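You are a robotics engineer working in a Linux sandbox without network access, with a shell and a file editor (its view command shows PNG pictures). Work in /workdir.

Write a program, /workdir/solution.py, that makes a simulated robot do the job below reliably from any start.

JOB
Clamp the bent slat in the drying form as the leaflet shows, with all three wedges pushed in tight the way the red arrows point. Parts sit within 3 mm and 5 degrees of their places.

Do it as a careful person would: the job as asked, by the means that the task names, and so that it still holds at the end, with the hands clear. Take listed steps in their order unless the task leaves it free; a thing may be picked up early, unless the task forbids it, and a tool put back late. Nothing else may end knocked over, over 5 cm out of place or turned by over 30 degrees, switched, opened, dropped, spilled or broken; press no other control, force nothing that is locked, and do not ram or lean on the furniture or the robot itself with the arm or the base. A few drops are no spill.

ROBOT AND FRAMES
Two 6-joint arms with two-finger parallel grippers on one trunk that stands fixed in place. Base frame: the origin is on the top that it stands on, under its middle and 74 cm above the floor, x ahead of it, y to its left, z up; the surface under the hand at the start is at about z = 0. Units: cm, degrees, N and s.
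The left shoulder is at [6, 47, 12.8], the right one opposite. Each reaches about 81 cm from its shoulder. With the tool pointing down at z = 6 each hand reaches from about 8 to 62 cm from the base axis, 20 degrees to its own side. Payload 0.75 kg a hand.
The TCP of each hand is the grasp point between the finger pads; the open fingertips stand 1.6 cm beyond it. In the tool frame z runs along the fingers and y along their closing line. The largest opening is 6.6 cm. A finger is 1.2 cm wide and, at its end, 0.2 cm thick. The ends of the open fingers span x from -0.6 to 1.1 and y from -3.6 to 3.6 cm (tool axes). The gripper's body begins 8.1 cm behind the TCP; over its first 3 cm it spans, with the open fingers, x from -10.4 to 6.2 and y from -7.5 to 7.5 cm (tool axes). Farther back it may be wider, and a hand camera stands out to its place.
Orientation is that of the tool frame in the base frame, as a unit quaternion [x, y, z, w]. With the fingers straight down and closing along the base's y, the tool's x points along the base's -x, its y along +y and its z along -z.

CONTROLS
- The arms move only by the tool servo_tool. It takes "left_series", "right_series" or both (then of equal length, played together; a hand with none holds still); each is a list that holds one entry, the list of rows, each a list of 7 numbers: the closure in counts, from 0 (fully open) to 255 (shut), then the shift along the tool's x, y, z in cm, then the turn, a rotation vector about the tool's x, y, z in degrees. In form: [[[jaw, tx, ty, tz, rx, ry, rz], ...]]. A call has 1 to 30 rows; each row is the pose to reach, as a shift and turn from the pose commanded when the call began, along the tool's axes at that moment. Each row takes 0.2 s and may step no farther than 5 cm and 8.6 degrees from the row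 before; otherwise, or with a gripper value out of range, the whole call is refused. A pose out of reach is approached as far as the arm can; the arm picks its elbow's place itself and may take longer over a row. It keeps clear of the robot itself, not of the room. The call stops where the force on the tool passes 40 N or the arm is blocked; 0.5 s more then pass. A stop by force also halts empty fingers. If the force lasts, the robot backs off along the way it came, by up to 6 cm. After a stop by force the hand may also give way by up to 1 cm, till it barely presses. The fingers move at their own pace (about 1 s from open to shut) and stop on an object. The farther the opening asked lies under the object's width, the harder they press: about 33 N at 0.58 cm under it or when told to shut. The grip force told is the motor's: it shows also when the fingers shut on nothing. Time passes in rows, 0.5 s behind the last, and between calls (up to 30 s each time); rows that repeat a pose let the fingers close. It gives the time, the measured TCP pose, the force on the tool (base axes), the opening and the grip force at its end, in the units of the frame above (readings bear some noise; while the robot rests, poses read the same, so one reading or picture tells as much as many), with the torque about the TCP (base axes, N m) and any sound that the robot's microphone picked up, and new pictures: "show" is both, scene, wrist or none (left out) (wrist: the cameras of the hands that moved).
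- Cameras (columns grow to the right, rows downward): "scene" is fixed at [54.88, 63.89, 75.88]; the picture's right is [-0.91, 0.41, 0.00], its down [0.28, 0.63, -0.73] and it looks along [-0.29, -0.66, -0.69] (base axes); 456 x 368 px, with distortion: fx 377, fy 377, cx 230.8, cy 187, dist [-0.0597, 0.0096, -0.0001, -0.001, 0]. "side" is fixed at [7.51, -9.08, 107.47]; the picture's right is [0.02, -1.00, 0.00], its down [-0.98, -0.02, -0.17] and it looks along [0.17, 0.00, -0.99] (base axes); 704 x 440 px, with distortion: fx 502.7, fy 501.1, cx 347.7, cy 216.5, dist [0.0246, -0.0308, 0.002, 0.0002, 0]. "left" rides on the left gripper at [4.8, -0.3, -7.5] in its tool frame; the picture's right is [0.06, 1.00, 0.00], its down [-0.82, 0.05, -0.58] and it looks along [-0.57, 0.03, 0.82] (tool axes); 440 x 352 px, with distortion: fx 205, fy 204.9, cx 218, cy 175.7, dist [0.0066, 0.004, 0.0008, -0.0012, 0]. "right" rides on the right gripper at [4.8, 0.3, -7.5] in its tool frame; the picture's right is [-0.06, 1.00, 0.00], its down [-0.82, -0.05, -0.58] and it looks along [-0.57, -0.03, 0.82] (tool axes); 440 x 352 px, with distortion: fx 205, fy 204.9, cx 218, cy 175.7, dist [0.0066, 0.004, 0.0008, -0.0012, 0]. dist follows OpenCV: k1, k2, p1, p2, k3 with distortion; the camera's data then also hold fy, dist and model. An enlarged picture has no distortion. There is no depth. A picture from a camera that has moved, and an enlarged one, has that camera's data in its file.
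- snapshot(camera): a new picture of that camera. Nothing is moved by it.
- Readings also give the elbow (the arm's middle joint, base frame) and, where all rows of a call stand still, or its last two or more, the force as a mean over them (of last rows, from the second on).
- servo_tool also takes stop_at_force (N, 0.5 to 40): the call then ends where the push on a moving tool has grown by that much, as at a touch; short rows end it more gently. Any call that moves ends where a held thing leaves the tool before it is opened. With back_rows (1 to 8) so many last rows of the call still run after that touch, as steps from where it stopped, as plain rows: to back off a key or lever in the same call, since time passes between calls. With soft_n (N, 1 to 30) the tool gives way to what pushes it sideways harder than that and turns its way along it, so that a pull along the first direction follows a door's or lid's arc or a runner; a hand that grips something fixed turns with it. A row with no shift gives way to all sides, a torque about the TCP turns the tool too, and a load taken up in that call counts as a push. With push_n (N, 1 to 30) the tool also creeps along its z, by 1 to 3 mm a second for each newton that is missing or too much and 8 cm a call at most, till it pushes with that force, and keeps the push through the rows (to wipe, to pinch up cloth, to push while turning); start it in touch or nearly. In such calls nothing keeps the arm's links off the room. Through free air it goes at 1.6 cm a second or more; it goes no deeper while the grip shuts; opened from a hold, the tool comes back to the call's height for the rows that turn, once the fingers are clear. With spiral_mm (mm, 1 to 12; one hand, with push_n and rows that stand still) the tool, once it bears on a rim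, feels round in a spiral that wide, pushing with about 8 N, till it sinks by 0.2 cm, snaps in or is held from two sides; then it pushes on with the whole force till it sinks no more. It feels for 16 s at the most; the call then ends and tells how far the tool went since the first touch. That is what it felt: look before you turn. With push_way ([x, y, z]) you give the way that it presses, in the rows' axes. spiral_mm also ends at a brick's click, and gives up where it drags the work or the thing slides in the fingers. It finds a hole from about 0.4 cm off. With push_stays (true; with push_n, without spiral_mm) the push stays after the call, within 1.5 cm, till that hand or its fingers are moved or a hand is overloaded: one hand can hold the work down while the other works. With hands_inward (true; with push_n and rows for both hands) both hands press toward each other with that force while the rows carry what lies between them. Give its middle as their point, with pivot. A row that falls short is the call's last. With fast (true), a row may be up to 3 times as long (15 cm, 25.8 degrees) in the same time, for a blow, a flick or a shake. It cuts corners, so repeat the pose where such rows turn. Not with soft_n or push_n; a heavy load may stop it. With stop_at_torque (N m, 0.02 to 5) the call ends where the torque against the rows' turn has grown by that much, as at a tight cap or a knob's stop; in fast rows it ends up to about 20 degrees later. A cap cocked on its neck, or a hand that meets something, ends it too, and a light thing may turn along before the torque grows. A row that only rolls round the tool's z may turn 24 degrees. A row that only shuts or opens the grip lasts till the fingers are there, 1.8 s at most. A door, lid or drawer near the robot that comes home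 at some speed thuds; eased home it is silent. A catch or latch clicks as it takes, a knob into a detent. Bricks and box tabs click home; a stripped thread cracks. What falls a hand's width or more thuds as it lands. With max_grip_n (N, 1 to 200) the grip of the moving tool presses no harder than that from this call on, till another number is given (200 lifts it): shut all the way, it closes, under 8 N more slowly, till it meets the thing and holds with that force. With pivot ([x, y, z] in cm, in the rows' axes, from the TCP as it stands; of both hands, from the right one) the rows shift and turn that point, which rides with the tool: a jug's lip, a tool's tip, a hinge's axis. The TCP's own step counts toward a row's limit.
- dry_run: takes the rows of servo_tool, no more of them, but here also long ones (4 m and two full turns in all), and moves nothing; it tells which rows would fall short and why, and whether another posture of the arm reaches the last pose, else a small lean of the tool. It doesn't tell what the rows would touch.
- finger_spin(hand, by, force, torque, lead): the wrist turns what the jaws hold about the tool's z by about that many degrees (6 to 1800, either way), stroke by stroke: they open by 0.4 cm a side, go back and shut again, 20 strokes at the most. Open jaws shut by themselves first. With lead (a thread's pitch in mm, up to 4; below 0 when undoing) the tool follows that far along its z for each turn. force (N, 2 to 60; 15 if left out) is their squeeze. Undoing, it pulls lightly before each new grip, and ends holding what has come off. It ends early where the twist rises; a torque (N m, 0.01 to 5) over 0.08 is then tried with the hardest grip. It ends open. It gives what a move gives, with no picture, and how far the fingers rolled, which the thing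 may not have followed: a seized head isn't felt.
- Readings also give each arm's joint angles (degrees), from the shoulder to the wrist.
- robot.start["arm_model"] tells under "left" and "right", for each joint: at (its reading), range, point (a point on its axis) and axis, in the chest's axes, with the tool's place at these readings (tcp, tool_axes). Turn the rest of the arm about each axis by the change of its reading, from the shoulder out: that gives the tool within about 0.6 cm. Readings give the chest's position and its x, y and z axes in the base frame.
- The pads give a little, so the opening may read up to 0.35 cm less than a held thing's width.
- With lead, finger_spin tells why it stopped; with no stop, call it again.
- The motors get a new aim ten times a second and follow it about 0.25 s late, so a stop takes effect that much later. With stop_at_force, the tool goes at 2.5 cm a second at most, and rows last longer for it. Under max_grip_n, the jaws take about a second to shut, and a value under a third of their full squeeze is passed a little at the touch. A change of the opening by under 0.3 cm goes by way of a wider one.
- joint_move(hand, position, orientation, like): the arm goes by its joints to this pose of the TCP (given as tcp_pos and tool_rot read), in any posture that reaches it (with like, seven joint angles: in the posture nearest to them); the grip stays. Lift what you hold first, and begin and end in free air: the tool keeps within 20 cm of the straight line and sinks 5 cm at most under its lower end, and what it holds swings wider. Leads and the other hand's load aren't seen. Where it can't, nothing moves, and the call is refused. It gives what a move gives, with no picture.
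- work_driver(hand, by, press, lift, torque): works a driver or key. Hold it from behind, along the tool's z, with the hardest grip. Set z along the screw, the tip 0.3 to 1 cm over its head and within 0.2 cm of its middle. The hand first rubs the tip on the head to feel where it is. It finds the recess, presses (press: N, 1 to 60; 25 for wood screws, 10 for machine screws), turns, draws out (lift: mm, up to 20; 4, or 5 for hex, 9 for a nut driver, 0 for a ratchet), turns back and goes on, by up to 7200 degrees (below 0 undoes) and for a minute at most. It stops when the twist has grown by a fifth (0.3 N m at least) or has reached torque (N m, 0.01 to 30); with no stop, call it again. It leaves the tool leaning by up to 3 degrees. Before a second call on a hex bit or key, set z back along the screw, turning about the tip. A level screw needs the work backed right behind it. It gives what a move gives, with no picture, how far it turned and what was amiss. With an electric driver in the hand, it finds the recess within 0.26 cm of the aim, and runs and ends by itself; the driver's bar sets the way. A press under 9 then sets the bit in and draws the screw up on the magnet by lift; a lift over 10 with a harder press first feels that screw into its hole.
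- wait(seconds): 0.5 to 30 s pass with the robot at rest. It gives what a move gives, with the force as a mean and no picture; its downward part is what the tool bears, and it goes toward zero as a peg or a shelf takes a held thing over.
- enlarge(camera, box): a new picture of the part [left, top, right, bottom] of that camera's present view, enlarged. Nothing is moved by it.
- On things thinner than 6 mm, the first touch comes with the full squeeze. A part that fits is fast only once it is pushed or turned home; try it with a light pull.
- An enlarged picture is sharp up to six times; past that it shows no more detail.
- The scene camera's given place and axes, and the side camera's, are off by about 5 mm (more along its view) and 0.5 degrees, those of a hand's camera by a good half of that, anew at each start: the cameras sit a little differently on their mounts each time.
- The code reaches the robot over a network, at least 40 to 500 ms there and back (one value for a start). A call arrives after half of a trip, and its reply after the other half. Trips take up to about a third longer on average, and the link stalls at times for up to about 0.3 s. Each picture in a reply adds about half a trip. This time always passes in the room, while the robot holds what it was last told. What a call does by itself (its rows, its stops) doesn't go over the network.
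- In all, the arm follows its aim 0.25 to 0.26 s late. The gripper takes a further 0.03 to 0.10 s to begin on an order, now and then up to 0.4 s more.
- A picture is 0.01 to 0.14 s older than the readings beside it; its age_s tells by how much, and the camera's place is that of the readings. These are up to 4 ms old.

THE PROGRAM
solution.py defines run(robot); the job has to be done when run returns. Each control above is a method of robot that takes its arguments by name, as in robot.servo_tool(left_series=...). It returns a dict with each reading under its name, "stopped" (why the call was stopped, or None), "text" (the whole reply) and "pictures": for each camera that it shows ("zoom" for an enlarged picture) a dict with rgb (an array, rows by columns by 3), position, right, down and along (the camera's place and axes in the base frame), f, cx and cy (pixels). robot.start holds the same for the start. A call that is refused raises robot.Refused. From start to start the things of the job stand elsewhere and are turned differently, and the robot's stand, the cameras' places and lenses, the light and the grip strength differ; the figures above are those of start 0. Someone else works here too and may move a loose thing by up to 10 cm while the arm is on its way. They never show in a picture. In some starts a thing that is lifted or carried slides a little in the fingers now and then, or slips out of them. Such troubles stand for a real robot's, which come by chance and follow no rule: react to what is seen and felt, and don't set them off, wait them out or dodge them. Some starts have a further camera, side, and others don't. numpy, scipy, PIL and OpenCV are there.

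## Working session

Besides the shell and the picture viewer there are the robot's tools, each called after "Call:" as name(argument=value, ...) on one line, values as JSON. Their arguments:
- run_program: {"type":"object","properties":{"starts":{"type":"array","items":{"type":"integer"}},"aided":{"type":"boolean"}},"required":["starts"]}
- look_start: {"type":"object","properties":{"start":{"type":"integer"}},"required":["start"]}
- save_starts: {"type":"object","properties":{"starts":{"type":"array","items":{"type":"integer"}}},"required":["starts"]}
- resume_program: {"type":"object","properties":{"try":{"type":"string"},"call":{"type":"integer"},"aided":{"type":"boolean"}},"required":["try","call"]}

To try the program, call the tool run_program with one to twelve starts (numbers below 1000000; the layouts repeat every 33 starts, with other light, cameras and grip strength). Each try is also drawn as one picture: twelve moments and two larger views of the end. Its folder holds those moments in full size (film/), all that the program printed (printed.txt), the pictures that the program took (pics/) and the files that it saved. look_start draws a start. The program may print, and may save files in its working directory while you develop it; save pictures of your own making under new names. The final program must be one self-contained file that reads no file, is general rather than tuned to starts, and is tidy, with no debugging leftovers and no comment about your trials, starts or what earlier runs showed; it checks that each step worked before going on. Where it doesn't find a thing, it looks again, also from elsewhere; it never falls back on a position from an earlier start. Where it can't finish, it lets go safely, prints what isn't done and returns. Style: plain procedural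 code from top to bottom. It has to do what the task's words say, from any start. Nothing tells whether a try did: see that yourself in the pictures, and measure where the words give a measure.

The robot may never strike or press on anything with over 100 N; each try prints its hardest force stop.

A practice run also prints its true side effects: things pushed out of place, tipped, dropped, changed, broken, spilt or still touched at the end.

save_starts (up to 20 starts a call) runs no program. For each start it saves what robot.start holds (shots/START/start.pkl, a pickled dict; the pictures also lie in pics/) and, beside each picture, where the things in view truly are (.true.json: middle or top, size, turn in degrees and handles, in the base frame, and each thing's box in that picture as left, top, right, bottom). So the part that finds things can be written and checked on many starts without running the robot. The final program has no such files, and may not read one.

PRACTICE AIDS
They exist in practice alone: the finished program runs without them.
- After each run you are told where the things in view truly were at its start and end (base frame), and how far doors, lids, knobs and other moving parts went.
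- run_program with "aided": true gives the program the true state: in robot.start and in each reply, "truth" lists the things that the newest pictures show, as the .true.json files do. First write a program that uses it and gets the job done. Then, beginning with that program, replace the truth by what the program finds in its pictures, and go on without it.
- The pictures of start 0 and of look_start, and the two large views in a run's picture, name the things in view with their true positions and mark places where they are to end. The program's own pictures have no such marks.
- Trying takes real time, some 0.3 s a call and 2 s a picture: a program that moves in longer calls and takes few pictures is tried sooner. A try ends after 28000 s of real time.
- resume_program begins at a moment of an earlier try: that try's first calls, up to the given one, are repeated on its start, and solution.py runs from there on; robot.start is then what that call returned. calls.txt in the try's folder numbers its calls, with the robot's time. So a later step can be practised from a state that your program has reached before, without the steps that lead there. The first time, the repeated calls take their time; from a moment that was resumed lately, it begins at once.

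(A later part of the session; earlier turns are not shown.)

```bash
cd /workdir && cat src/60_handling.py
```

```text
# ---------------------------------------------------------------- keeping track of the parts

SURVEY = {"right": [(16, -20, 29, 70, 15), (18, -24, 29, 130, 5), (25, -33, 30, 30, 12), (24, -52, 30, -20, 10),
                    (38, -46, 30, 0, 0), (42, -32, 30, 0, 0), (38, -17, 29, 10, 0)],
          "left": [(36, 12, 29, -20, 0), (40, 32, 30, 0, 0), (24, 36, 30, -10, 10), (20, 18, 29, -50, 15)]}
LOOK_ALIKES = {"slat": rot_x(180), "dog": rot_y(180), "wedge": rot_z(180)}


def take_over(hand):
    """Gets the other arm out of this one's way."""
    park(OTHER[hand])


def nearest_hands(spot):
    return sorted(SHOULDER, key=lambda hand: norm(tool_pose(hand)[:2, 3] - spot[:2]))


def patch_around(spot, radius):
    return np.c_[circle(spot[:2], radius, 8), np.full(8, spot[2])]


def look_at(points, distance, unlike=(), skip=(), facing=None):
    hand, tool = plan_look(points, distance, nearest_hands(points.mean(0)), unlike, skip, facing)
    take_over(hand)
    set_jaw(hand, FULL_OPENING)
    travel(hand, tool)
    return look(hand)


def survey(hand):
    take_over(hand)
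    set_jaw(hand, FULL_OPENING)
    views = [look_from(hand, pose(pointing_down(yaw, tilt), position)) for *position, yaw, tilt in SURVEY[hand]]
    return [view for view in views if view]


def others_than(thing):
    return [other for other in WORLD["things"] if other is not thing and not any(other is held for held in WORLD["held"].values())]


def look_for(thing, radius=14, tries=3):
    """Seeks a part around where it was last known, from one side after another; tells whether it was found."""
    views, spot = [], thing["pose"][:3, 3] * [1, 1, 0]
    spot[2] = support_height(spot) + 1.5
    for _ in range(tries):
        views.append(look_at(patch_around(spot, radius / 2), 36 if thing["kind"] in BANDS else 29,
                             [view["tool"] for view in views], [thing]))
        found = search(views, thing["kind"], 1, spot, radius, others_than(thing)) if len(views) > 1 else []
        if found and found[0]["trust"] > 0.36:
            thing.update(found[0])
            return True
    return False


def forget(thing):
    WORLD["things"] = [other for other in WORLD["things"] if other is not thing]


def missing_kinds():
    return [kind for kind, count in NEEDED.items() for _ in range(count - sum(thing["kind"] == kind for thing in WORLD["things"]))]


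def take_stock(views):
    """Finds the parts that aren't known, with more looks at doubtful ones and for missing ones."""
    spots = [np.array([x, y, 2.0]) for x, y in ((50, -14), (52, -38), (20, -52), (8, -12), (32, -27), (48, 6), (14, 8),
                                                (12, -30), (36, -52), (42, 38), (20, 26), (34, -5))]
    while True:
        doubtful = []
        for kind in dict.fromkeys(missing_kinds()):
            found = search(views, kind, missing_kinds().count(kind), known=WORLD["things"])
            WORLD["things"] += found
            doubtful += [thing for thing in found if thing["trust"] < 0.36]
        for thing in doubtful:
            if not look_for(thing, 5, 2):
                forget(thing)
        missing = [kind for kind in missing_kinds() if kind != "stand"]
        if not missing or not spots:
            return
        for spot in spots[:6]:
            try:
                views = views + [look_at(patch_around(spot, 5), 27)]
            except Trouble as trouble:
                print("a look was left out:", trouble)
        spots = spots[6:]


def find_again(thing):
    thing["lost"] = False
    if not look_for(thing):
        forget(thing)
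        take_stock(survey("right") + survey("left"))


def lies_as_known(views, thing, reach, height_spread=0.15):
    """Refines a part's pose from near views, trying it the other way round too; false where it isn't there."""
    spread = [0.5, 0.5, height_spread, thing["loose"], thing["loose"], 4]
    placed, share = measure(views, thing, spread, reach)
    if share < 0.85 and thing["kind"] in LOOK_ALIKES:
        turned = measure(views, {**thing, "pose": thing["pose"] @ pose(LOOK_ALIKES[thing["kind"]])}, spread, reach)
        placed, share = turned if turned[1] > share + 0.15 else (placed, share)
    merit, area = rate_poses(evidence(views, thing["kind"], (), placed[:3, 3], 15), thing["kind"], placed[None])
    there = share > 0.75 or share > 0.55 and merit[0] > 0.05 * area[0]
    if there:
        thing["pose"] = placed
    return there


def corners_of(thing):
    edges = SHAPES[thing["kind"]]["edges"]
    return apply(thing["pose"], edges[::len(edges) // 40, :3])


def with_close_up(view, *things):
    close = None if things[0]["kind"] in BANDS else look_closely(view, np.vstack([corners_of(thing) for thing in things]))
    return [close or view]


def align_on_form(view):
    """Sets a view's drift by the form that it shows, and gives it."""
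    to_camera, form = inv(camera_pose(view)), form_pose()
    numbers, _, share, found = fit_edges(
        [view], "form", SHAPES["form"]["edges"], lambda trial, _: to_camera @ form @ twist(trial),
        np.zeros(6), np.diag(np.square([0.2, 0.2, 0.12, 0.2, 0.2, 0.3])), 0.45, WORLD["things"])
    if share > 0.72 and found > 25:
        view["drift"] = form @ twist(numbers) @ inv(form)
    return view["drift"]


# ---------------------------------------------------------------- picking up and putting down

def pick_up(thing, plan):
    """Grips and lifts a part; false where it turns out to lie otherwise than the plan assumes."""
    hand, grip, kind = plan["hand"], GRIPS[thing["kind"]][plan["grip"]], thing["kind"]
    twin, planned = inv(thing["pose"]) @ plan["from"], thing["pose"]
    height = clearing_height(kind, planned, plan["from"] @ grip["pose"])
    take_over(hand)
    set_jaw(hand, FULL_OPENING if room_cost(hand, above(plan["from"] @ grip["pose"], height, 4), FULL_OPENING, obstacles()) < 1 else plan["opening"])
    travel(hand, above(plan["from"] @ grip["pose"], height, 4))
    if not lies_as_known(with_close_up(look(hand), thing), thing, 0.9):
        find_again(thing)
        return False
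    change = untwist(inv(planned) @ thing["pose"])
    if norm(change[:3]) > 1.5 or norm(change[3:]) > 12:
        return False
    set_jaw(hand, plan["opening"])
    move(hand, above(thing["pose"] @ twin @ grip["pose"], height))
    if not lies_as_known(with_close_up(look(hand), thing), thing, 0.4):
        move(hand, above(tool_pose(hand), 4))
        find_again(thing)
        return False
    tool = thing["pose"] @ twin @ grip["pose"]
    settle(hand, above(tool, height), 0.15)
    if feel_down(hand, tool, 0, 0.8) > 0.55 or settle(hand, tool, 0.12, tries=3) > 0.5:
        WORLD["shunned"].append((hand, tool))
        raise Trouble(f"the fingers don't get round the {kind}")
    offset = untwist(inv(tool_pose(hand)) @ tool)
    set_jaw(hand, 0)
    thing["pose"] = thing["pose"] @ twin
    thing["in_hand"] = twist(offset * [1, 0, 1, 0, 1, 0]) @ inv(grip["pose"])
    thing.update(width=grip["width"], came_from=thing["pose"])
    WORLD["held"][hand] = thing
    check_hold(hand)
    move(hand, above(tool_pose(hand), 3.5), 1.5)
    check_hold(hand)
    return True


def check_hold(hand):
    thing = WORLD["held"][hand]
    if not -0.75 < opening(hand) - thing["width"] < 0.5:
        raise Trouble(f"the {thing['kind']} isn't in the fingers as it should be")


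def measure_in_hand(hand):
    """Sees how the part now sits in the fingers, where it may have slid down or swung; gives the view."""
    thing, view = WORLD["held"][hand], look(hand)
    check_hold(hand)
    start, tip = thing["in_hand"], shift(FINGERTIP)
    thing["pose"] = tool_pose(hand) @ start
    views, swing = with_close_up(view, thing), 6 if thing["kind"] in BANDS else 12
    fits = [fit_edges(views, thing["kind"], SHAPES[thing["kind"]]["edges"],
                      lambda trial, seen: tool_in_camera(seen, WORLD["calibration"]) @ tip @ twist(trial) @ inv(tip) @ start,
                      np.r_[-slide * view["tool"][2, :3], 0, angle, 0], np.diag(np.square([0.3, 0.06, 0.3, 2, 4, 2])), 0.45)
            for slide, angle in itertools.product((0, 0.6, 1.2, 1.8), (0, -swing, swing))]
    numbers, _, share, found = max(fits, key=lambda fit: fit[2] * fit[3] ** 0.5 * (1 - 0.05 * norm(fit[0][:3])))
    if share < 0.5 or found < 15:
        raise Trouble(f"the {thing['kind']} can't be made out in the hand")
    thing["in_hand"] = tip @ twist(numbers) @ inv(tip) @ start
    thing["pose"] = tool_pose(hand) @ thing["in_hand"]
    return view


def tool_for(hand, placed):
    return placed @ inv(WORLD["held"][hand]["in_hand"])


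def carry_over(hand, placed, height):
    """Brings the held part over a pose, and corrects for how it sits in the hand and how the form is seen."""
    travel(hand, above(tool_for(hand, placed), height))
    drift = align_on_form(measure_in_hand(hand))
    move(hand, above(tool_for(hand, drift @ placed), height))
    return drift


def lower(hand, placed, tolerance, point=(0, 0, 0), step=1.2):
    """Moves the held part to a pose in free air, exact to a tolerance at one of its points."""
    tool = tool_for(hand, placed)
    if move(hand, tool, step)["stopped"]:
        raise Trouble(f"the {WORLD['held'][hand]['kind']} met something on its way down")
    settle(hand, tool, tolerance, apply(WORLD["held"][hand]["in_hand"], point), 4)
    check_hold(hand)


def sinks_to(hand, placed, beyond, allowed):
    """Lowers the held part by feel and tells whether it gets there; if it stops early, it may have slid in the hand."""
    if feel_down(hand, tool_for(hand, placed), beyond) < allowed:
        return True
    measure_in_hand(hand)
    return feel_down(hand, tool_for(hand, placed), beyond) < allowed


def touch_down(hand, placed, beyond=0.25):
    """Lowers the held part till it rests, which has to be about at this pose."""
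    if not sinks_to(hand, placed, beyond, 0.9):
        raise Trouble(f"the {WORLD['held'][hand]['kind']} comes to rest too high")
    check_hold(hand)


def let_go(hand, placed):
    """Opens the fingers a little and draws them up and off; gives the part, now taken to be at that pose.

    From a leaning band they draw back first, since it rests on the lower finger.
    """
    thing, tool = WORLD["held"].pop(hand), tool_pose(hand)
    thing["pose"], thing["loose"] = placed, 1.0
    set_jaw(hand, thing["width"] + 0.7)
    if abs(tool[2, 1]) > 0.6:
        thing["pose"] = stood_up(thing["kind"], placed)
        move(hand, above(tool, 0.3, 6), 0.5, False)
        tool = tool_pose(hand)
    height = clearing_height(thing["kind"], placed, tool)
    drive(hand, straight(tool, above(tool, height), 1.2) + straight(above(tool, height), above(tool, height, 4), 2))
    return thing


def put_down(hand, placed):
    """Stands the held part in an open place; gives the part."""
    aim = carry_over(hand, placed, 4.5) @ placed
    lower(hand, above(aim, 1.2), 0.12)
    touch_down(hand, aim)
    return let_go(hand, placed)


def withdraw(hand):
    """Raises a hand that is among the parts."""
    if tool_pose(hand)[2, 3] < 15:
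        move(hand, above(tool_pose(hand), 6), 1.2, False)


def empty_hand(hand):
    """Puts back what a hand holds, by feel where its seat in the fingers can't be seen; gives that part."""
    thing = WORLD["held"][hand]
    if opening(hand) > 0.4:
        try:
            withdraw(hand)
            return put_down(hand, thing["came_from"])
        except Trouble as trouble:
            print("the part is put down by feel:", trouble)
    if opening(hand) > 0.4:
        withdraw(hand)
        travel(hand, above(tool_for(hand, thing["came_from"]), 6))
        feel_down(hand, tool_for(hand, thing["came_from"]), 0.25)
    return let_go(hand, tool_pose(hand) @ thing["in_hand"])


# ---------------------------------------------------------------- pushing

def still_there(thing, stance):
    """A last look at a part from over the place where a push begins."""
    hand, tool = stance
    take_over(hand)
    set_jaw(hand, FULL_OPENING)
    travel(hand, above(tool, clearing_height(thing["kind"], thing["pose"], tool) + 2.5))
    view, seen = look(hand), dict(thing)
    align_on_form(view)
    return lies_as_known([view], seen, 0.5) and norm(seen["pose"][:3, 3] - thing["pose"][:3, 3]) < 0.6


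def push(thing, stance, direction, start, end):
    """Pushes with shut fingertips from start to end along a direction, counted from the stance, or till the part
    bears; gives how far they got."""
    hand, tool = stance
    arm = WORLD["arms"][hand]
    behind = shift((start - 0.6) * direction) @ tool
    over = above(behind, clearing_height(thing["kind"], thing["pose"], behind))
    take_over(hand)
    set_jaw(hand, 0)
    travel(hand, over)
    settle(hand, over, 0.2)
    if feel_down(hand, behind, 0, 0.8) > 0.55 or settle(hand, behind, 0.15, tries=3) > 0.6:
        WORLD["shunned"].append((hand, tool))
        raise Trouble(f"the fingers don't get behind the {thing['kind']}")

    def reached():
        return (apply(tool_pose(hand), FINGERTIP) - apply(tool, FINGERTIP)) @ direction

    for reach in np.arange(end - 0.55, start - 0.5, -0.7)[::-1]:
        move(hand, shift(reach * direction) @ tool, 0.4, False)
        if reached() < reach - 0.6:
            break
    strain = 0
    while reached() < end - 0.015 and strain < 0.6:
        before, step = reached(), np.clip(0.55 * (end - reached()), 0.025, 0.2)
        send(hand, [shift(step * direction) @ arm["command"]] * 2)
        strain += max(step - (reached() - before), 0.01)
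    went = reached()
    thing["pose"] = shift(max(went - start, 0) * direction) @ thing["pose"]
    behind = shift((went - 0.6) * direction) @ tool
    move(hand, behind, 1.0, False)
    move(hand, above(behind, 6))
    return went
```

```bash
cd /workdir && cat src/90_run.py; cat dev/hook.py dev/t_job.py dev/s.sh dev/o.sh
```

```text
# ---------------------------------------------------------------- the job
# Places are given in the form's frame. A station is one hole with its arrow, dog and wedge.
# A wedge has taken up the play when its middle is abreast of its dog; driven on, it only levers the dog out.

STEPS = [("slat", None), ("block", None)] + [(kind, station) for kind in ("dog", "wedge") for station in range(3)]
SET_DOWN_GAP = {"slat": 2.0, "block": 3.1}
WEDGE_ANGLE = np.degrees(np.arctan(0.1))
TIGHT = -0.08


def place_of(kind, station):
    if kind == "slat":
        return shift(ARC_CENTRE - np.mean(SLAT_RADII), 0, BOARD_TOP + SLAT_HEIGHT / 2)
    if kind == "block":
        return shift(ARC_CENTRE - np.mean(BLOCK_RADII), 0, BOARD_TOP + BLOCK_HEIGHT / 2)
    if kind == "dog":
        return shift(*HOLES[station], BOARD_TOP - PIN_LENGTH + DOG_LENGTH / 2)
    return wedge_place(station, 0, 0)


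def wedge_place(station, short, gap):
    """A wedge with one face along the block, that far short of tight and that far off the block."""
    face = station_frame(STATIONS[station], BLOCK_RADII[1] + gap, BOARD_TOP + WEDGE_HEIGHT / 2)
    return face @ shift(0.22 - short, 0.875, 0) @ pose(rot_z(-WEDGE_ANGLE))


def arrow_direction(station):
    return (form_pose() @ station_frame(STATIONS[station], 0))[:3, 0]


def misplacement(thing, station):
    """A part's shift and turn from its place, in that place's axes."""
    local = inv(form_pose() @ place_of(thing["kind"], station)) @ thing["pose"]
    error = min((untwist(local @ twin) for twin in SYMMETRIES[thing["kind"]]), key=lambda error: norm(error[3:]))
    return error * [1, 1, 1, 1, 1, thing["kind"] != "dog"]


def near_place(thing, station):
    """Whether a part is in its place or only wants a push to get there."""
    x, y, z, *tilt, yaw = misplacement(thing, station)
    if thing["kind"] == "dog":
        return np.hypot(x, y) < 0.4 and abs(z) < 0.35 and norm(tilt) < 4.5
    if thing["kind"] == "wedge":
        return -4 < x < 1.2 and abs(y) < 0.7 and abs(z) < 0.5 and norm(tilt) < 7 and abs(yaw) < 12
    return -SET_DOWN_GAP[thing["kind"]] - 1.2 < x < 0.5 and abs(y) < min(0.6 - 0.4 * x, 0.95) and abs(z) < 0.5 \
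        and norm(tilt) < 4 and abs(yaw) < 7


def occupant(kind, station):
    return next((thing for thing in WORLD["things"] if thing["kind"] == kind and near_place(thing, station)), None)


def look_on_form(things, unlike=(), facing=None):
    """Measures parts against the form, the first of which has to be seen; gives the view."""
    kind = things[0]["kind"]
    view = look_at(np.vstack([corners_of(thing) for thing in things]), 25 if kind in BANDS else 20, unlike, things, facing)
    align_on_form(view)
    views = with_close_up(view, *things)
    for thing in things:
        thing["loose"] = {"dog": 1.5, "wedge": 0.6}.get(thing["kind"], 0.4)
        thing["seen"] = lies_as_known(views, thing, 0.7, 0.3 if kind == "dog" else 0.06)
    return view


def inspect(thing, station):
    """Looks at a part on the form, if need be from a second side, and gives its misplacement."""
    view = look_on_form([thing])
    if not thing["seen"] or not near_place(thing, station):
        look_on_form([thing], [view["tool"]])
    if not thing["seen"] or not near_place(thing, station):
        thing["lost"] = True
        raise Trouble(f"the {thing['kind']} isn't seen at its place")
    return misplacement(thing, station)


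def loose_parts(kind):
    """The parts of a kind that are still to be placed; where some lie on the form, only those."""
    loose = [thing for thing in WORLD["things"] if thing["kind"] == kind and not any(near_place(thing, k) for k in range(3))]
    return [thing for thing in loose if support_height(thing["pose"][:3, 3]) > 1] or loose


def fetch(kind, goal):
    """Picks up the handiest loose part of a kind with a grip that suits the goal; gives hand and goal for that grip."""
    for _ in range(7):
        if not loose_parts(kind):
            take_stock(survey("right") + survey("left"))
        if not loose_parts(kind):
            raise Trouble(f"no {kind} is found")
        plans = [(plan_carry(thing, goal, False), thing) for thing in loose_parts(kind)]
        if min(plan["cost"] for plan, _ in plans) > 14:
            plans = [(plan_carry(thing, goal), thing) for thing in loose_parts(kind)]
        plan, thing = min(plans, key=lambda entry: entry[0]["cost"])
        if plan["cost"] == np.inf:
            raise Trouble(f"there is no way to grip the {kind} and bring it to its place")
        if pick_up(thing, plan):
            if plan["final"]:
                return plan["hand"], plan["to"]
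            put_down(plan["hand"], plan["to"])
    raise Trouble(f"the {kind} can't be picked up")


def bring_band(kind):
    """Stands the slat or the block on the board, a little before its place."""
    return put_down(*fetch(kind, form_pose() @ shift(-SET_DOWN_GAP[kind], 0, 0) @ place_of(kind, None)))


def bring_dog(station):
    """Leads a dog's pin into its hole, feeling round where it meets the rim, and lets it drop home."""
    hand, goal = fetch("dog", form_pose() @ place_of("dog", station))
    drift = carry_over(hand, goal, PIN_LENGTH + 3.5)
    move(hand, above(tool_for(hand, drift @ goal), PIN_LENGTH + 2.0))
    seen = align_on_form(measure_in_hand(hand)) @ goal
    for x, y in ((0, 0), (0.3, 0), (0, 0.3), (-0.3, 0), (0, -0.3)):
        aim = shift(x, y, 0) @ seen
        for height in (1.4, 0.9, 0.5):
            lower(hand, above(aim, PIN_LENGTH + height), np.inf, step=0.4)
        if sinks_to(hand, above(aim, 0.7), 0, 0.6):
            return let_go(hand, goal)
    raise Trouble("the dog's pin doesn't go into its hole")


def bring_wedge(station):
    """Lowers a wedge beside its dog and slides its thin end in between dog and block."""
    place = form_pose() @ wedge_place(station, 1.7, 0.19)
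    hand, goal = fetch("wedge", place)
    entry, thin_end = form_pose() @ wedge_place(station, 4.1, 0.42) @ inv(place) @ goal, (3.2, 0, 0)
    drift = carry_over(hand, entry, 4.5)
    lower(hand, above(drift @ entry, 3.5), 0.1, thin_end)
    touch_down(hand, above(drift @ entry, 0.35), 0)
    lower(hand, above(drift @ entry, 0.35), 0.12, thin_end)
    lower(hand, above(drift @ goal, 0.25), np.inf, step=0.6)
    touch_down(hand, drift @ goal, 0.1)
    return let_go(hand, goal)


def seat_band(thing):
    """Pushes the slat or the block home against what is behind it; tells whether it had to."""
    point = [-np.ptp(SLAT_RADII if thing["kind"] == "slat" else BLOCK_RADII) / 2, 0,
             1.3 - (SLAT_HEIGHT if thing["kind"] == "slat" else BLOCK_HEIGHT) / 2]
    covered, doubted = occupant(*(("block", None) if thing["kind"] == "slat" else ("wedge", 1))), False
    for rounds in range(5):
        error = inspect(thing, None)
        if covered or error[0] > -0.2:
            return rounds > 0
        spot, direction = apply(thing["pose"], point), form_pose()[:3, 0]
        stance = plan_push(thing, spot, direction, -error[0], nearest_hands(spot))
        doubted = not doubted and not still_there(thing, stance)
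        if not doubted:
            push(thing, stance, direction, 0, 0.3 - error[0])
            thing["pose"] = form_pose() @ place_of(thing["kind"], None)
    raise Trouble(f"the {thing['kind']} doesn't go home")


def wedge_excess(wedge, station):
    """How far a wedge stands past tight, measured against its dog from two sides."""
    dog, poses, offsets = occupant("dog", station), [], []
    while dog and len(poses) < 4 and (len(offsets) < 2 or len(offsets) < 3 and np.ptp(offsets) > 0.06):
        poses.append(look_on_form([wedge, dog], poses, bearing(arrow_direction(station)) - 90)["tool"])
        if wedge["seen"] and dog["seen"]:
            foot = apply(dog["pose"], [0, 0, PIN_LENGTH - DOG_LENGTH / 2])
            offsets.append((wedge["pose"][:3, 3] - foot) @ arrow_direction(station))
    if not offsets or not near_place(wedge, station):
        inspect(wedge, station)
        raise Trouble("the wedge can't be measured against its dog")
    return np.median(offsets) - TIGHT


def seat_wedge(wedge, station):
    """Pushes a wedge along its arrow till it is tight, or eases it back from too far; tells whether it had to.

    The first push stops short. Later ones keep its stance and add what the pictures show to be missing.
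    """
    way = 0
    for pushes in range(7):
        excess = wedge_excess(wedge, station)
        if abs(excess) < (0.05 if 0 < pushes < 4 else 0.075):
            return pushes > 0
        direction, length = -np.sign(excess) * arrow_direction(station), abs(excess)
        if way != np.sign(excess):
            spot = apply(wedge["pose"], [np.sign(excess) * 3.2, 0, -0.2])
            stance = plan_push(wedge, spot, direction, length, nearest_hands(spot))
            way, went, length = np.sign(excess), 0, length - 0.3
        went = push(wedge, stance, direction, went, went + length)
    raise Trouble("the wedge doesn't come to be tight")


def see_to(kind, station):
    """Does one step of the leaflet or finds it done; tells whether anything had to be moved."""
    thing = occupant(kind, station)
    fresh = thing is None
    if fresh:
        thing = bring_band(kind) if kind in BANDS else bring_dog(station) if kind == "dog" else bring_wedge(station)
    if kind == "dog":
        inspect(thing, station)
        return fresh
    return (seat_band(thing) if kind in BANDS else seat_wedge(thing, station)) or fresh


def recover():
    """Frees the hands after a trouble and finds the parts whose whereabouts are in doubt."""
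    for hand in SHOULDER:
        if hand in WORLD["held"]:
            empty_hand(hand)["lost"] = True
        withdraw(hand)
        WORLD["arms"][hand]["in_step"] = False
    for thing in list(WORLD["things"]):
        if thing.get("lost") and any(thing is other for other in WORLD["things"]):
            find_again(thing)


def begin(robot):
    WORLD.clear()
    WORLD.update(robot=robot, reply=robot.start, things=[], held={}, shunned=[], form_found=False, wall=np.inf,
                 calibration=np.r_[30.0, -5.0, np.zeros(26)], covariance=np.diag(CALIBRATION_SPREAD ** 2),
                 table_colours={hand: [] for hand in SHOULDER},
                 arms={hand: {"command": read_pose(hand, robot.start), "bias": np.zeros(6), "jaw": FULL_OPENING, "in_step": False}
                       for hand in SHOULDER})
    WORLD["first_views"] = {hand: make_view(hand, robot.start["pictures"][hand], robot.start) for hand in SHOULDER}


def get_bearings():
    """Calibrates both arms on the form, and finds the leaflet and the parts."""
    views, WORLD["things"] = [], []
    for hand in ("right", "left"):
        take_over(hand)
        views += calibrate(hand)[:1]
        views += survey(hand)
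        if hand == "right":
            WORLD["things"].append(find_leaflet(views))
            WORLD["wall"] = apply(WORLD["things"][0]["pose"], [LEAFLET_DEPTH + 2, 0, 0])[0]
        for view in views:
            if view["hand"] == hand:
                calibrate_on_form(view)
    take_stock(views)


def clear_away():
    """Lets go of what is still held and parks both arms."""
    for hand in sorted(SHOULDER, key=lambda hand: hand not in WORLD["held"]):
        try:
            if hand in WORLD["held"]:
                empty_hand(hand)
            withdraw(hand)
            park(hand)
        except (Trouble, WORLD["robot"].Refused) as trouble:
            print(f"the {hand} arm isn't parked:", trouble)


def run(robot):
    """Goes through the leaflet's steps till one whole pass finds every part in its place."""
    begin(robot)
    oriented, left_to_do, troubles = False, list(STEPS), []
    for _ in range(14):
        try:
            recover()
            if not oriented:
                get_bearings()
                oriented = True
            left_to_do, moved = list(STEPS), False
            for step in STEPS:
                moved |= see_to(*step)
                left_to_do.remove(step)
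            if not moved:
                break
        except (Trouble, robot.Refused) as trouble:
            print("trouble:", trouble)
            troubles.append((str(trouble), len(left_to_do)))
            if troubles.count(troubles[-1]) > 3:
                break
    clear_away()
    if left_to_do:
        print("not done:", ", ".join(kind if station is None else f"{kind} {station + 1}" for kind, station in left_to_do))
    else:
        print("the slat is clamped")


# ======== development hooks
import pickle, sys, time, traceback, functools
np.set_printoptions(precision=2, suppress=True, linewidth=200)
OUT = open('out.txt', 'w')
def say(*a): print('%6.1f' % WORLD.get('reply', {}).get('time_s', 0), *a, file=OUT, flush=True)
def print(*a, _p=print, **k):
    if 'file' not in k: say('PRINT', *a)
    _p(*a, **k)
def dump(name, **kw):
    W = {k: v for k, v in WORLD.items() if k not in ('robot', 'reply', 'views', 'first_views')}
    W['reply'] = {k: v for k, v in WORLD['reply'].items() if k != 'pictures'}
    pickle.dump(dict(W=W, **kw), open(name + '.pkl', 'wb'))
VIEWS, FITS = [], []
def brief(m): return '%s yaw %.1f tilt %.1f' % (m[:3, 3], bearing(m[:3, 0]), np.degrees(np.arccos(np.clip(abs(m[2, 2]), -1, 1))))
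def wrapped(name, after=None, before=None):
    f = globals()[name]
    def g(*a, **k):
        c = before(*a, **k) if before else None
        t = time.process_time(); r = f(*a, **k); WORLD['cpu'] = time.process_time() - t
        if after: after(r, c, *a, **k)
        return r
    globals()[name] = g
def _mv(v, c, hand, picture, reply):
    v['id'] = len(VIEWS); VIEWS.append((hand, picture, {k: x for k, x in reply.items() if k != 'pictures'}))
wrapped('make_view', _mv)
def _fit(r, c, views, kind, edges, place, *a, **k):
    WORLD['fit'] = 'v%s share %.2f n %d' % ([v['id'] for v in views], r[2], r[3])
    if kind and len(views) < 3: FITS.append((kind, [(v['id'], place(r[0], v)) for v in views], r[2], r[3]))
    WORLD.setdefault("best", []).append((r[2] * r[3] ** 0.5, WORLD["fit"])); WORLD["best"] = WORLD["best"][-12:]
wrapped('fit_edges', _fit)
wrapped('send', lambda r, c, hand, goals, **o: (r['stopped'] or o) and say('    send', hand, {k: v for k, v in o.items() if k != 'push_way'}, 'moved', tool_pose(hand)[:3, 3] - c, 'F', r[hand + '_contact_force'], (r['stopped'] or '')[:160], [l for l in r['text'].split('\n') if 'spiral' in l or 'sound' in l][:2]), lambda hand, *a, **k: tool_pose(hand)[:3, 3])
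wrapped('settle', lambda r, c, hand, goal, *a, **k: r > 0.15 and say('    settle', hand, 'left %.2f' % r, tool_pose(hand)[:3, 3] - goal[:3, 3], 'in %.1f s' % (WORLD['reply']['time_s'] - c)), lambda *a, **k: WORLD['reply']['time_s'])
wrapped('search', lambda r, c, views, kind, *a, **k: say('  search', kind, [v['id'] for v in views][:4], ['%s t%.2f' % (brief(t['pose']), t['trust']) for t in r], 'cpu %.1f' % WORLD['cpu']))
wrapped('plan_carry', lambda r, c, thing, *a: say('  plan', thing['kind'], thing['pose'][:3, 3], 'cost %.1f' % r['cost'], r.get('hand'), r.get('grip'), r.get('final'), 'cpu %.1f' % WORLD['cpu']))
wrapped('pick_up', lambda r, c, thing, plan: say(' pick', thing['kind'], r, 'opening', opening(plan['hand'])), lambda thing, plan: say(' PICK', thing['kind'], plan['hand'], brief(plan['from'] @ GRIPS[thing['kind']][plan['grip']]['pose']), '->', brief(plan['to'] @ GRIPS[thing['kind']][plan['grip']]['pose'])))
wrapped('lies_as_known', lambda r, c, views, thing, *a: say('   lies', thing['kind'], r, WORLD['fit'], 'change', untwist(inv(c) @ thing['pose'])), lambda views, thing, *a: thing['pose'])
wrapped('measure_in_hand', lambda r, c, hand, *a: say('   in hand', max(WORLD['best'])[1], 'change', untwist(shift(-FINGERTIP) @ WORLD['held'][hand]['in_hand'] @ inv(c) @ shift(FINGERTIP)), 'opening', opening(hand)), lambda hand, *a: WORLD['held'][hand]['in_hand'])
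wrapped('align_on_form', lambda r, c, view: say('   form', WORLD['fit'], untwist(inv(form_pose()) @ r @ form_pose())))
wrapped('inspect', lambda r, c, thing, station, *a: say(' ERROR', thing['kind'], station, r))
wrapped('plan_push', lambda r, c, thing, spot, d, length, *a, **k: say(' push', thing['kind'], r[0], brief(r[1]), 'length %.2f' % length))
wrapped('let_go', None, lambda hand, placed: say(' let go', hand, untwist(inv(placed) @ tool_pose(hand) @ WORLD['held'][hand]['in_hand']), 'F', WORLD['reply'][hand + '_contact_force']))
wrapped('feel_down', lambda r, c, hand, goal, beyond, *a: say('    feel', hand, 'beyond', beyond, 'left', (tool_pose(hand) - goal)[:3, 3], 'F', WORLD['reply'][hand + '_contact_force']))
wrapped('still_there', lambda r, c, *a: say(' still there', r))
def _offs(r, c, things, *a):
    if len(things) == 2:
        st = int(np.argmin([norm(apply(inv(form_pose()), things[1]['pose'][:3, 3])[:2] - h) for h in HOLES]))
        say('  offset', st, '%.3f' % ((things[0]['pose'][:3, 3] - apply(things[1]['pose'], [0, 0, PIN_LENGTH - DOG_LENGTH / 2])) @ arrow_direction(st)), r['hand'], 'w', misplacement(things[0], st), 'd', misplacement(things[1], st)[:5], 'view %.0f' % wrap(bearing(camera_pose(r)[:3, 1]) - bearing(arrow_direction(st))))
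wrapped('look_on_form', _offs)
wrapped('wedge_excess', lambda r, c, w, st: say(' EXCESS', st, '%.3f' % r))
wrapped('push', lambda r, c, thing, stance, d, start, end: say(' PUSHED', thing['kind'], 'from %.2f to %.2f went %.3f' % (start, end, r)))
wrapped('see_to', None, lambda *a: say('STEP', *a))
LOG = []
wrapped('send', lambda r, c, hand, goals, **o: LOG.append(dict(hand=hand, cmd=inverse(hand, WORLD['arms'][hand]['command']), read=inverse(hand, read_pose(hand, r)), before=c, t=r['time_s'], ok=WORLD['arms'][hand]['in_step'] and not o, held=hand in WORLD['held'], path=np.array([inverse(hand, g) for g in goals]))), lambda hand, *a, **k: (inverse(hand, WORLD['arms'][hand]['command']), inverse(hand, read_pose(hand, WORLD['reply']))))
CREEP = []
wrapped('send', lambda r, c, hand, goals, **o: len(goals) == 2 and goals[0] is goals[1] and CREEP.append('%.2f>%.2f' % (norm(goals[0][:3, 3] - c[0]), (apply(tool_pose(hand), FINGERTIP) - c[1]) @ unit(goals[0][:3, 3] - c[0]))), lambda hand, *a, **k: (WORLD['arms'][hand]['command'][:3, 3].copy(), apply(tool_pose(hand), FINGERTIP)))
wrapped('push', lambda *a: (say('  creep', *CREEP), CREEP.clear()))
def guarded(robot, fn):
    try: fn(robot)
    except Exception as e: say('EXC', [(f.name, f.lineno) for f in traceback.extract_tb(e.__traceback__) if f.name != 'g'][2:]); print(repr(e)[:200])
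    finally:
        say('form', WORLD['calibration'][:4], 'cpu %.0f' % time.process_time()); dump('end', views=VIEWS, fits=FITS, log=LOG, truth=robot.start.get('truth')); OUT.flush()
job = run
def run(robot): guarded(robot, job)
#!/bin/bash
# s.sh prefix : summary of a batch
for d in /workdir/runs/$1*; do echo "== $(basename $d) $(tail -1 $d/out.txt | awk '{print $1, $NF}')"; grep "PRINT\|EXC \|left the tool\| False\|still there False" $d/out.txt | grep -v " plan \| pick " | cut -c1-${W:-130}; done
#!/bin/bash
# o.sh run [from-time] : shows a run's log
d=$(ls -d /workdir/runs/$1* | tail -1); awk -v t=${2:-0} -v u=${3:-99999} '$1>=t && $1<=u' $d/out.txt | cut -c1-${W:-200}
```

```bash
cd /workdir && ls runs/027_start16 runs/027_start16/film | head -40 && W=170 dev/o.sh 027_start16 | grep -v "feel\|settle\|   form\|creep" | awk '$1>300' | head -120
```

```text
runs/027_start16:
calls.txt
end.pkl
film
film.png
out.txt
pics
printed.txt
solution.py

runs/027_start16/film:
00_0s.png
01_28s.png
02_71s.png
03_93s.png
04_157s.png
05_203s.png
06_291s.png
07_365s.png
08_454s.png
09_567s.png
10_794s.png
11_913s.png
 301.0    in hand v[31] share 1.00 n 39 change [-0.01  0.06  0.02  2.28 -0.21  1.07] opening 1.91
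 311.2  let go left [-0.08 -0.08 -0.05 -0.48 -0.28 -0.17] F [1.1, -2.7, 3.6]
 327.1    lies block True v[32] share 0.91 n 117 change [-0.16 -0.02 -0.04  0.18  0.22  0.22]
 327.1  ERROR block None [-3.26 -0.02 -0.04  0.18  0.22  0.22]
 327.1  push block right [ 28.16 -11.13   5.24] yaw -179.2 tilt 25.0 length 3.26
 333.1    lies block True v[33] share 0.89 n 116 change [ 0.1  -0.05 -0.1  -0.21 -0.76 -0.01]
 333.1  still there True
 365.0  PUSHED block from 0.00 to 3.56 went 3.072
 370.4    lies block True v[34] share 0.96 n 139 change [-0.14  0.03 -0.04 -0.05 -0.27 -0.11]
 370.4  ERROR block None [-0.14  0.03 -0.04 -0.05 -0.27 -0.11]
 370.4 STEP dog 0
 370.4   plan dog [ 49.76 -31.41   3.62] cost 0.9 right 1 True cpu 2.3
 370.4   plan dog [ 34.41 -32.13   1.12] cost inf None None True cpu 1.9
 370.4   plan dog [ 21.24 -50.15   3.8 ] cost 1.9 right 3 True cpu 1.7
 370.4  PICK dog right [ 49.8  -31.25   6.31] yaw -105.7 tilt 12.1 -> [30.88  0.49  7.13] yaw -119.2 tilt 12.0
 383.9    lies dog True v[36] share 0.97 n 60 change [-0.04 -0.06 -0.09 -0.05 -0.01 -0.49]
 388.9    lies dog True v[38] share 1.00 n 62 change [ 0.   -0.01  0.03  0.02 -0.08 -0.21]
 401.1  pick dog True opening 2.29
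 406.8    in hand v[40] share 1.00 n 48 change [ 0.   -0.02  0.27 -0.16  1.15 -0.15] opening 2.29
 411.6    in hand v[42] share 1.00 n 46 change [-0.03 -0.02 -0.18 -0.07  0.24 -0.05] opening 2.29
 425.5  let go right [ 0.09 -0.18  0.78  0.02 -0.25 -0.16] F [-0.1, 0.3, 1.8]
 434.6    lies dog True v[44] share 1.00 n 59 change [ 0.11  0.01 -0.09  0.09  0.29  0.11]
 434.6  ERROR dog 0 [ 0.05  0.1  -0.09 -0.2   0.22  0.  ]
 434.6 STEP dog 1
 434.6   plan dog [ 34.41 -32.13   1.12] cost inf None None True cpu 1.4
 434.6   plan dog [ 21.24 -50.15   3.8 ] cost 1.1 right 18 True cpu 1.8
 434.6  PICK dog right [ 21.55 -50.34   6.43] yaw 148.7 tilt 0.2 -> [ 29.48 -10.84   7.07] yaw -179.2 tilt 0.0
 446.4    lies dog True v[46] share 0.89 n 47 change [ 0.   -0.03 -0.03  0.    0.04  0.6 ]
 451.5    lies dog True v[48] share 0.85 n 46 change [ 0.02 -0.02 -0.03  0.03  0.03  0.27]
 467.1  pick dog True opening 2.27
 471.2    in hand v[50] share 1.00 n 34 change [ 0.01  0.03  0.33  0.43  1.62 -0.02] opening 2.27
 476.1    in hand v[52] share 1.00 n 34 change [ 0.01 -0.01 -0.04  0.38 -0.16 -0.  ] opening 2.27
 489.7  let go right [ 0.11 -0.06  0.79  0.01  0.03 -0.07] F [0.3, -0.6, 2.0]
 498.2    lies dog True v[54] share 0.98 n 53 change [ 0.1   0.03 -0.23 -0.05 -0.48  0.32]
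 498.2  ERROR dog 1 [ 0.1   0.03 -0.23 -0.05 -0.48  0.  ]
 498.2 STEP dog 2
 498.2   plan dog [ 34.41 -32.13   1.12] cost inf None None True cpu 1.0
 498.2   plan dog [ 34.41 -32.13   1.12] cost inf None None True cpu 0.8
 498.2 PRINT trouble: there is no way to grip the dog and bring it to its place
 498.2 STEP slat None
 506.6    lies slat True v[55] share 0.72 n 69 change [-0.02 -0.02  0.05 -0.02 -0.   -0.19]
 506.6  ERROR slat None [-0.04  0.17  0.08  0.12  0.16 -0.52]
 506.6 STEP block None
 512.3    lies block True v[56] share 0.90 n 133 change [-0.02 -0.02 -0.02  0.03  0.05  0.06]
 512.3  ERROR block None [-0.16  0.01 -0.05 -0.02 -0.22 -0.05]
 512.3 STEP dog 0
 518.5    lies dog True v[58] share 1.00 n 24 change [-0.14 -0.07 -0.05  0.04 -0.07 -0.  ]
 518.5  ERROR dog 0 [ 0.05 -0.05 -0.15 -0.13  0.23  0.  ]
 518.5 STEP dog 1
 524.6    lies dog True v[60] share 1.00 n 56 change [-0.06 -0.12 -0.03  0.38  0.46 -0.07]
 524.6  ERROR dog 1 [ 0.04 -0.09 -0.25  0.33 -0.02  0.  ]
 524.6 STEP dog 2
 524.6   plan dog [ 34.41 -32.13   1.12] cost inf None None True cpu 1.5
 524.6   plan dog [ 34.41 -32.13   1.12] cost inf None None True cpu 1.4
 524.6 PRINT trouble: there is no way to grip the dog and bring it to its place
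 524.6 STEP slat None
 536.8    lies slat True v[61] share 0.76 n 71 change [-0.01 -0.01  0.03 -0.02  0.06 -0.01]
 536.8  ERROR slat None [-0.06  0.16  0.11  0.11  0.22 -0.53]
 536.8 STEP block None
 541.0    lies block True v[62] share 0.98 n 129 change [ 0.03  0.03 -0.01 -0.07 -0.25 -0.11]
 541.0  ERROR block None [-0.13  0.04 -0.06 -0.09 -0.47 -0.16]
 541.0 STEP dog 0
 547.0    lies dog True v[64] share 1.00 n 59 change [ 0.15 -0.02  0.03  0.21  0.39  0.27]
 547.0  ERROR dog 0 [ 0.14  0.07 -0.12 -0.36  0.6   0.  ]
 547.0 STEP dog 1
 553.9    lies dog True v[66] share 0.96 n 46 change [ 0.01  0.14 -0.07 -0.38 -0.05  0.06]
 553.9  ERROR dog 1 [ 0.05  0.05 -0.33 -0.05 -0.07  0.  ]
 553.9 STEP dog 2
 553.9   plan dog [ 34.41 -32.13   1.12] cost inf None None True cpu 1.4
 553.9   plan dog [ 34.41 -32.13   1.12] cost inf None None True cpu 1.5
 553.9 PRINT trouble: there is no way to grip the dog and bring it to its place
 553.9 STEP slat None
 563.9    lies slat True v[67] share 0.73 n 64 change [-0.01  0.01  0.02 -0.    0.1   0.03]
 563.9  ERROR slat None [-0.07  0.18  0.13  0.11  0.31 -0.5 ]
 563.9 STEP block None
 569.8    lies block True v[68] share 0.93 n 126 change [-0.02 -0.02 -0.01 -0.01  0.05  0.06]
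 569.8  ERROR block None [-0.14  0.02 -0.08 -0.11 -0.42 -0.1 ]
 569.8 STEP dog 0
 576.0    lies dog True v[70] share 1.00 n 24 change [-0.17  0.04 -0.05 -0.02 -0.09 -0.  ]
 576.0  ERROR dog 0 [ 0.03 -0.06 -0.17 -0.3   0.54  0.  ]
 576.0 STEP dog 1
 582.2    lies dog True v[72] share 0.96 n 44 change [-0.01 -0.15 -0.22 -0.54  0.14 -0.49]
 591.3    lies dog True v[74] share 0.93 n 43 change [0.   0.13 0.06 0.28 0.24 0.07]
 591.3 PRINT trouble: the dog isn't seen at its place
 606.0   search dog [75, 76] ['[ 29.2  -10.79   6.39] yaw -98.9 tilt 0.2 t0.41'] cpu 2.2
 606.0 STEP slat None
 615.2    lies slat True v[77] share 0.70 n 64 change [-0.   -0.    0.02 -0.01  0.1  -0.08]
 615.2  ERROR slat None [-0.07  0.17  0.14  0.09  0.41 -0.58]
 615.2 STEP block None
 621.1    lies block True v[78] share 0.94 n 117 change [-0.    0.01 -0.01 -0.04  0.04 -0.02]
 621.1  ERROR block None [-0.15  0.03 -0.08 -0.15 -0.37 -0.12]
 621.1 STEP dog 0
 626.7    lies dog True v[80] share 1.00 n 24 change [ 0. -0.  0.  0. -0. -0.]
 626.7  ERROR dog 0 [ 0.03 -0.06 -0.17 -0.29  0.54  0.  ]
 626.7 STEP dog 1
 626.7   plan dog [ 29.2  -10.79   6.39] cost inf None None True cpu 1.4
 626.7   plan dog [ 29.2  -10.79   6.39] cost 16.2 left 17 False cpu 4.6
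 626.7  PICK dog left [ 28.49 -10.21   5.88] yaw -38.8 tilt 45.2 -> [15.5  15.    2.01] yaw 180.0 tilt 45.0
 653.5    lies dog True v[82] share 0.88 n 91 change [ 0.16  0.02  0.09 -0.1   0.   -1.51]
 658.8    lies dog True v[84] share 0.89 n 93 change [ 0.03 -0.01  0.12 -0.07  0.02  1.87]
 675.0  pick dog True opening 2.22
 695.0    in hand v[86] share 0.95 n 53 change [ 0.49  0.01  0.75 -0.27 15.47 -0.27] opening 2.22
 706.3  let go left [ 0.03 -0.11  0.28  0.23 -0.37  0.22] F [-0.8, 0.1, 6.7]
 710.8   plan dog [ 34.41 -32.13   1.12] cost inf None None True cpu 1.3
 710.8   plan dog [15.   15.    1.09] cost 5.2 left 9 True cpu 0.7
 710.8  PICK dog left [17.55 15.    1.63] yaw 180.0 tilt 36.0 -> [ 28.65 -10.58   6.99] yaw 150.8 tilt 54.0
 723.8    lies dog True v[88] share 0.56 n 61 change [ 0.02  0.19 -0.6   1.29 -0.02 -0.01]
 729.3    lies dog True v[90] share 0.50 n 51 change [ 0.04  0.   -0.01 -0.01 -0.11 -0.04]
 740.3  pick dog True opening 2.25
 747.3    in hand v[92] share 0.67 n 41 change [ 0.07  0.03 -0.09 -0.19 -1.3   0.97] opening 2.25
 752.1    in hand v[94] share 0.75 n 44 change [  0.21   0.02  -0.47   0.61 -15.46  -0.17] opening 2.25
 766.8  let go left [ 0.16 -0.02  0.71 -0.67  0.25  0.08] F [0.3, -1.6, 2.6]
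 776.3    lies dog False v[96] share 0.37 n 32 change [ 0. -0.  0.  0.  0. -0.]
 789.1    lies dog False v[98] share 0.29 n 25 change [ 0. -0.  0.  0.  0. -0.]
 789.1 PRINT trouble: the dog isn't seen at its place
 804.0   search dog [99, 100] ['[ 29.85 -13.71   3.77] yaw 106.4 tilt 89.5 t0.76'] cpu 1.2
 804.0 STEP slat None
 811.2    lies slat True v[101] share 0.75 n 69 change [-0.02 -0.    0.02 -0.01  0.08  0.11]
 811.2  ERROR slat None [-0.09  0.17  0.17  0.08  0.49 -0.47]
 811.2 STEP block None
```

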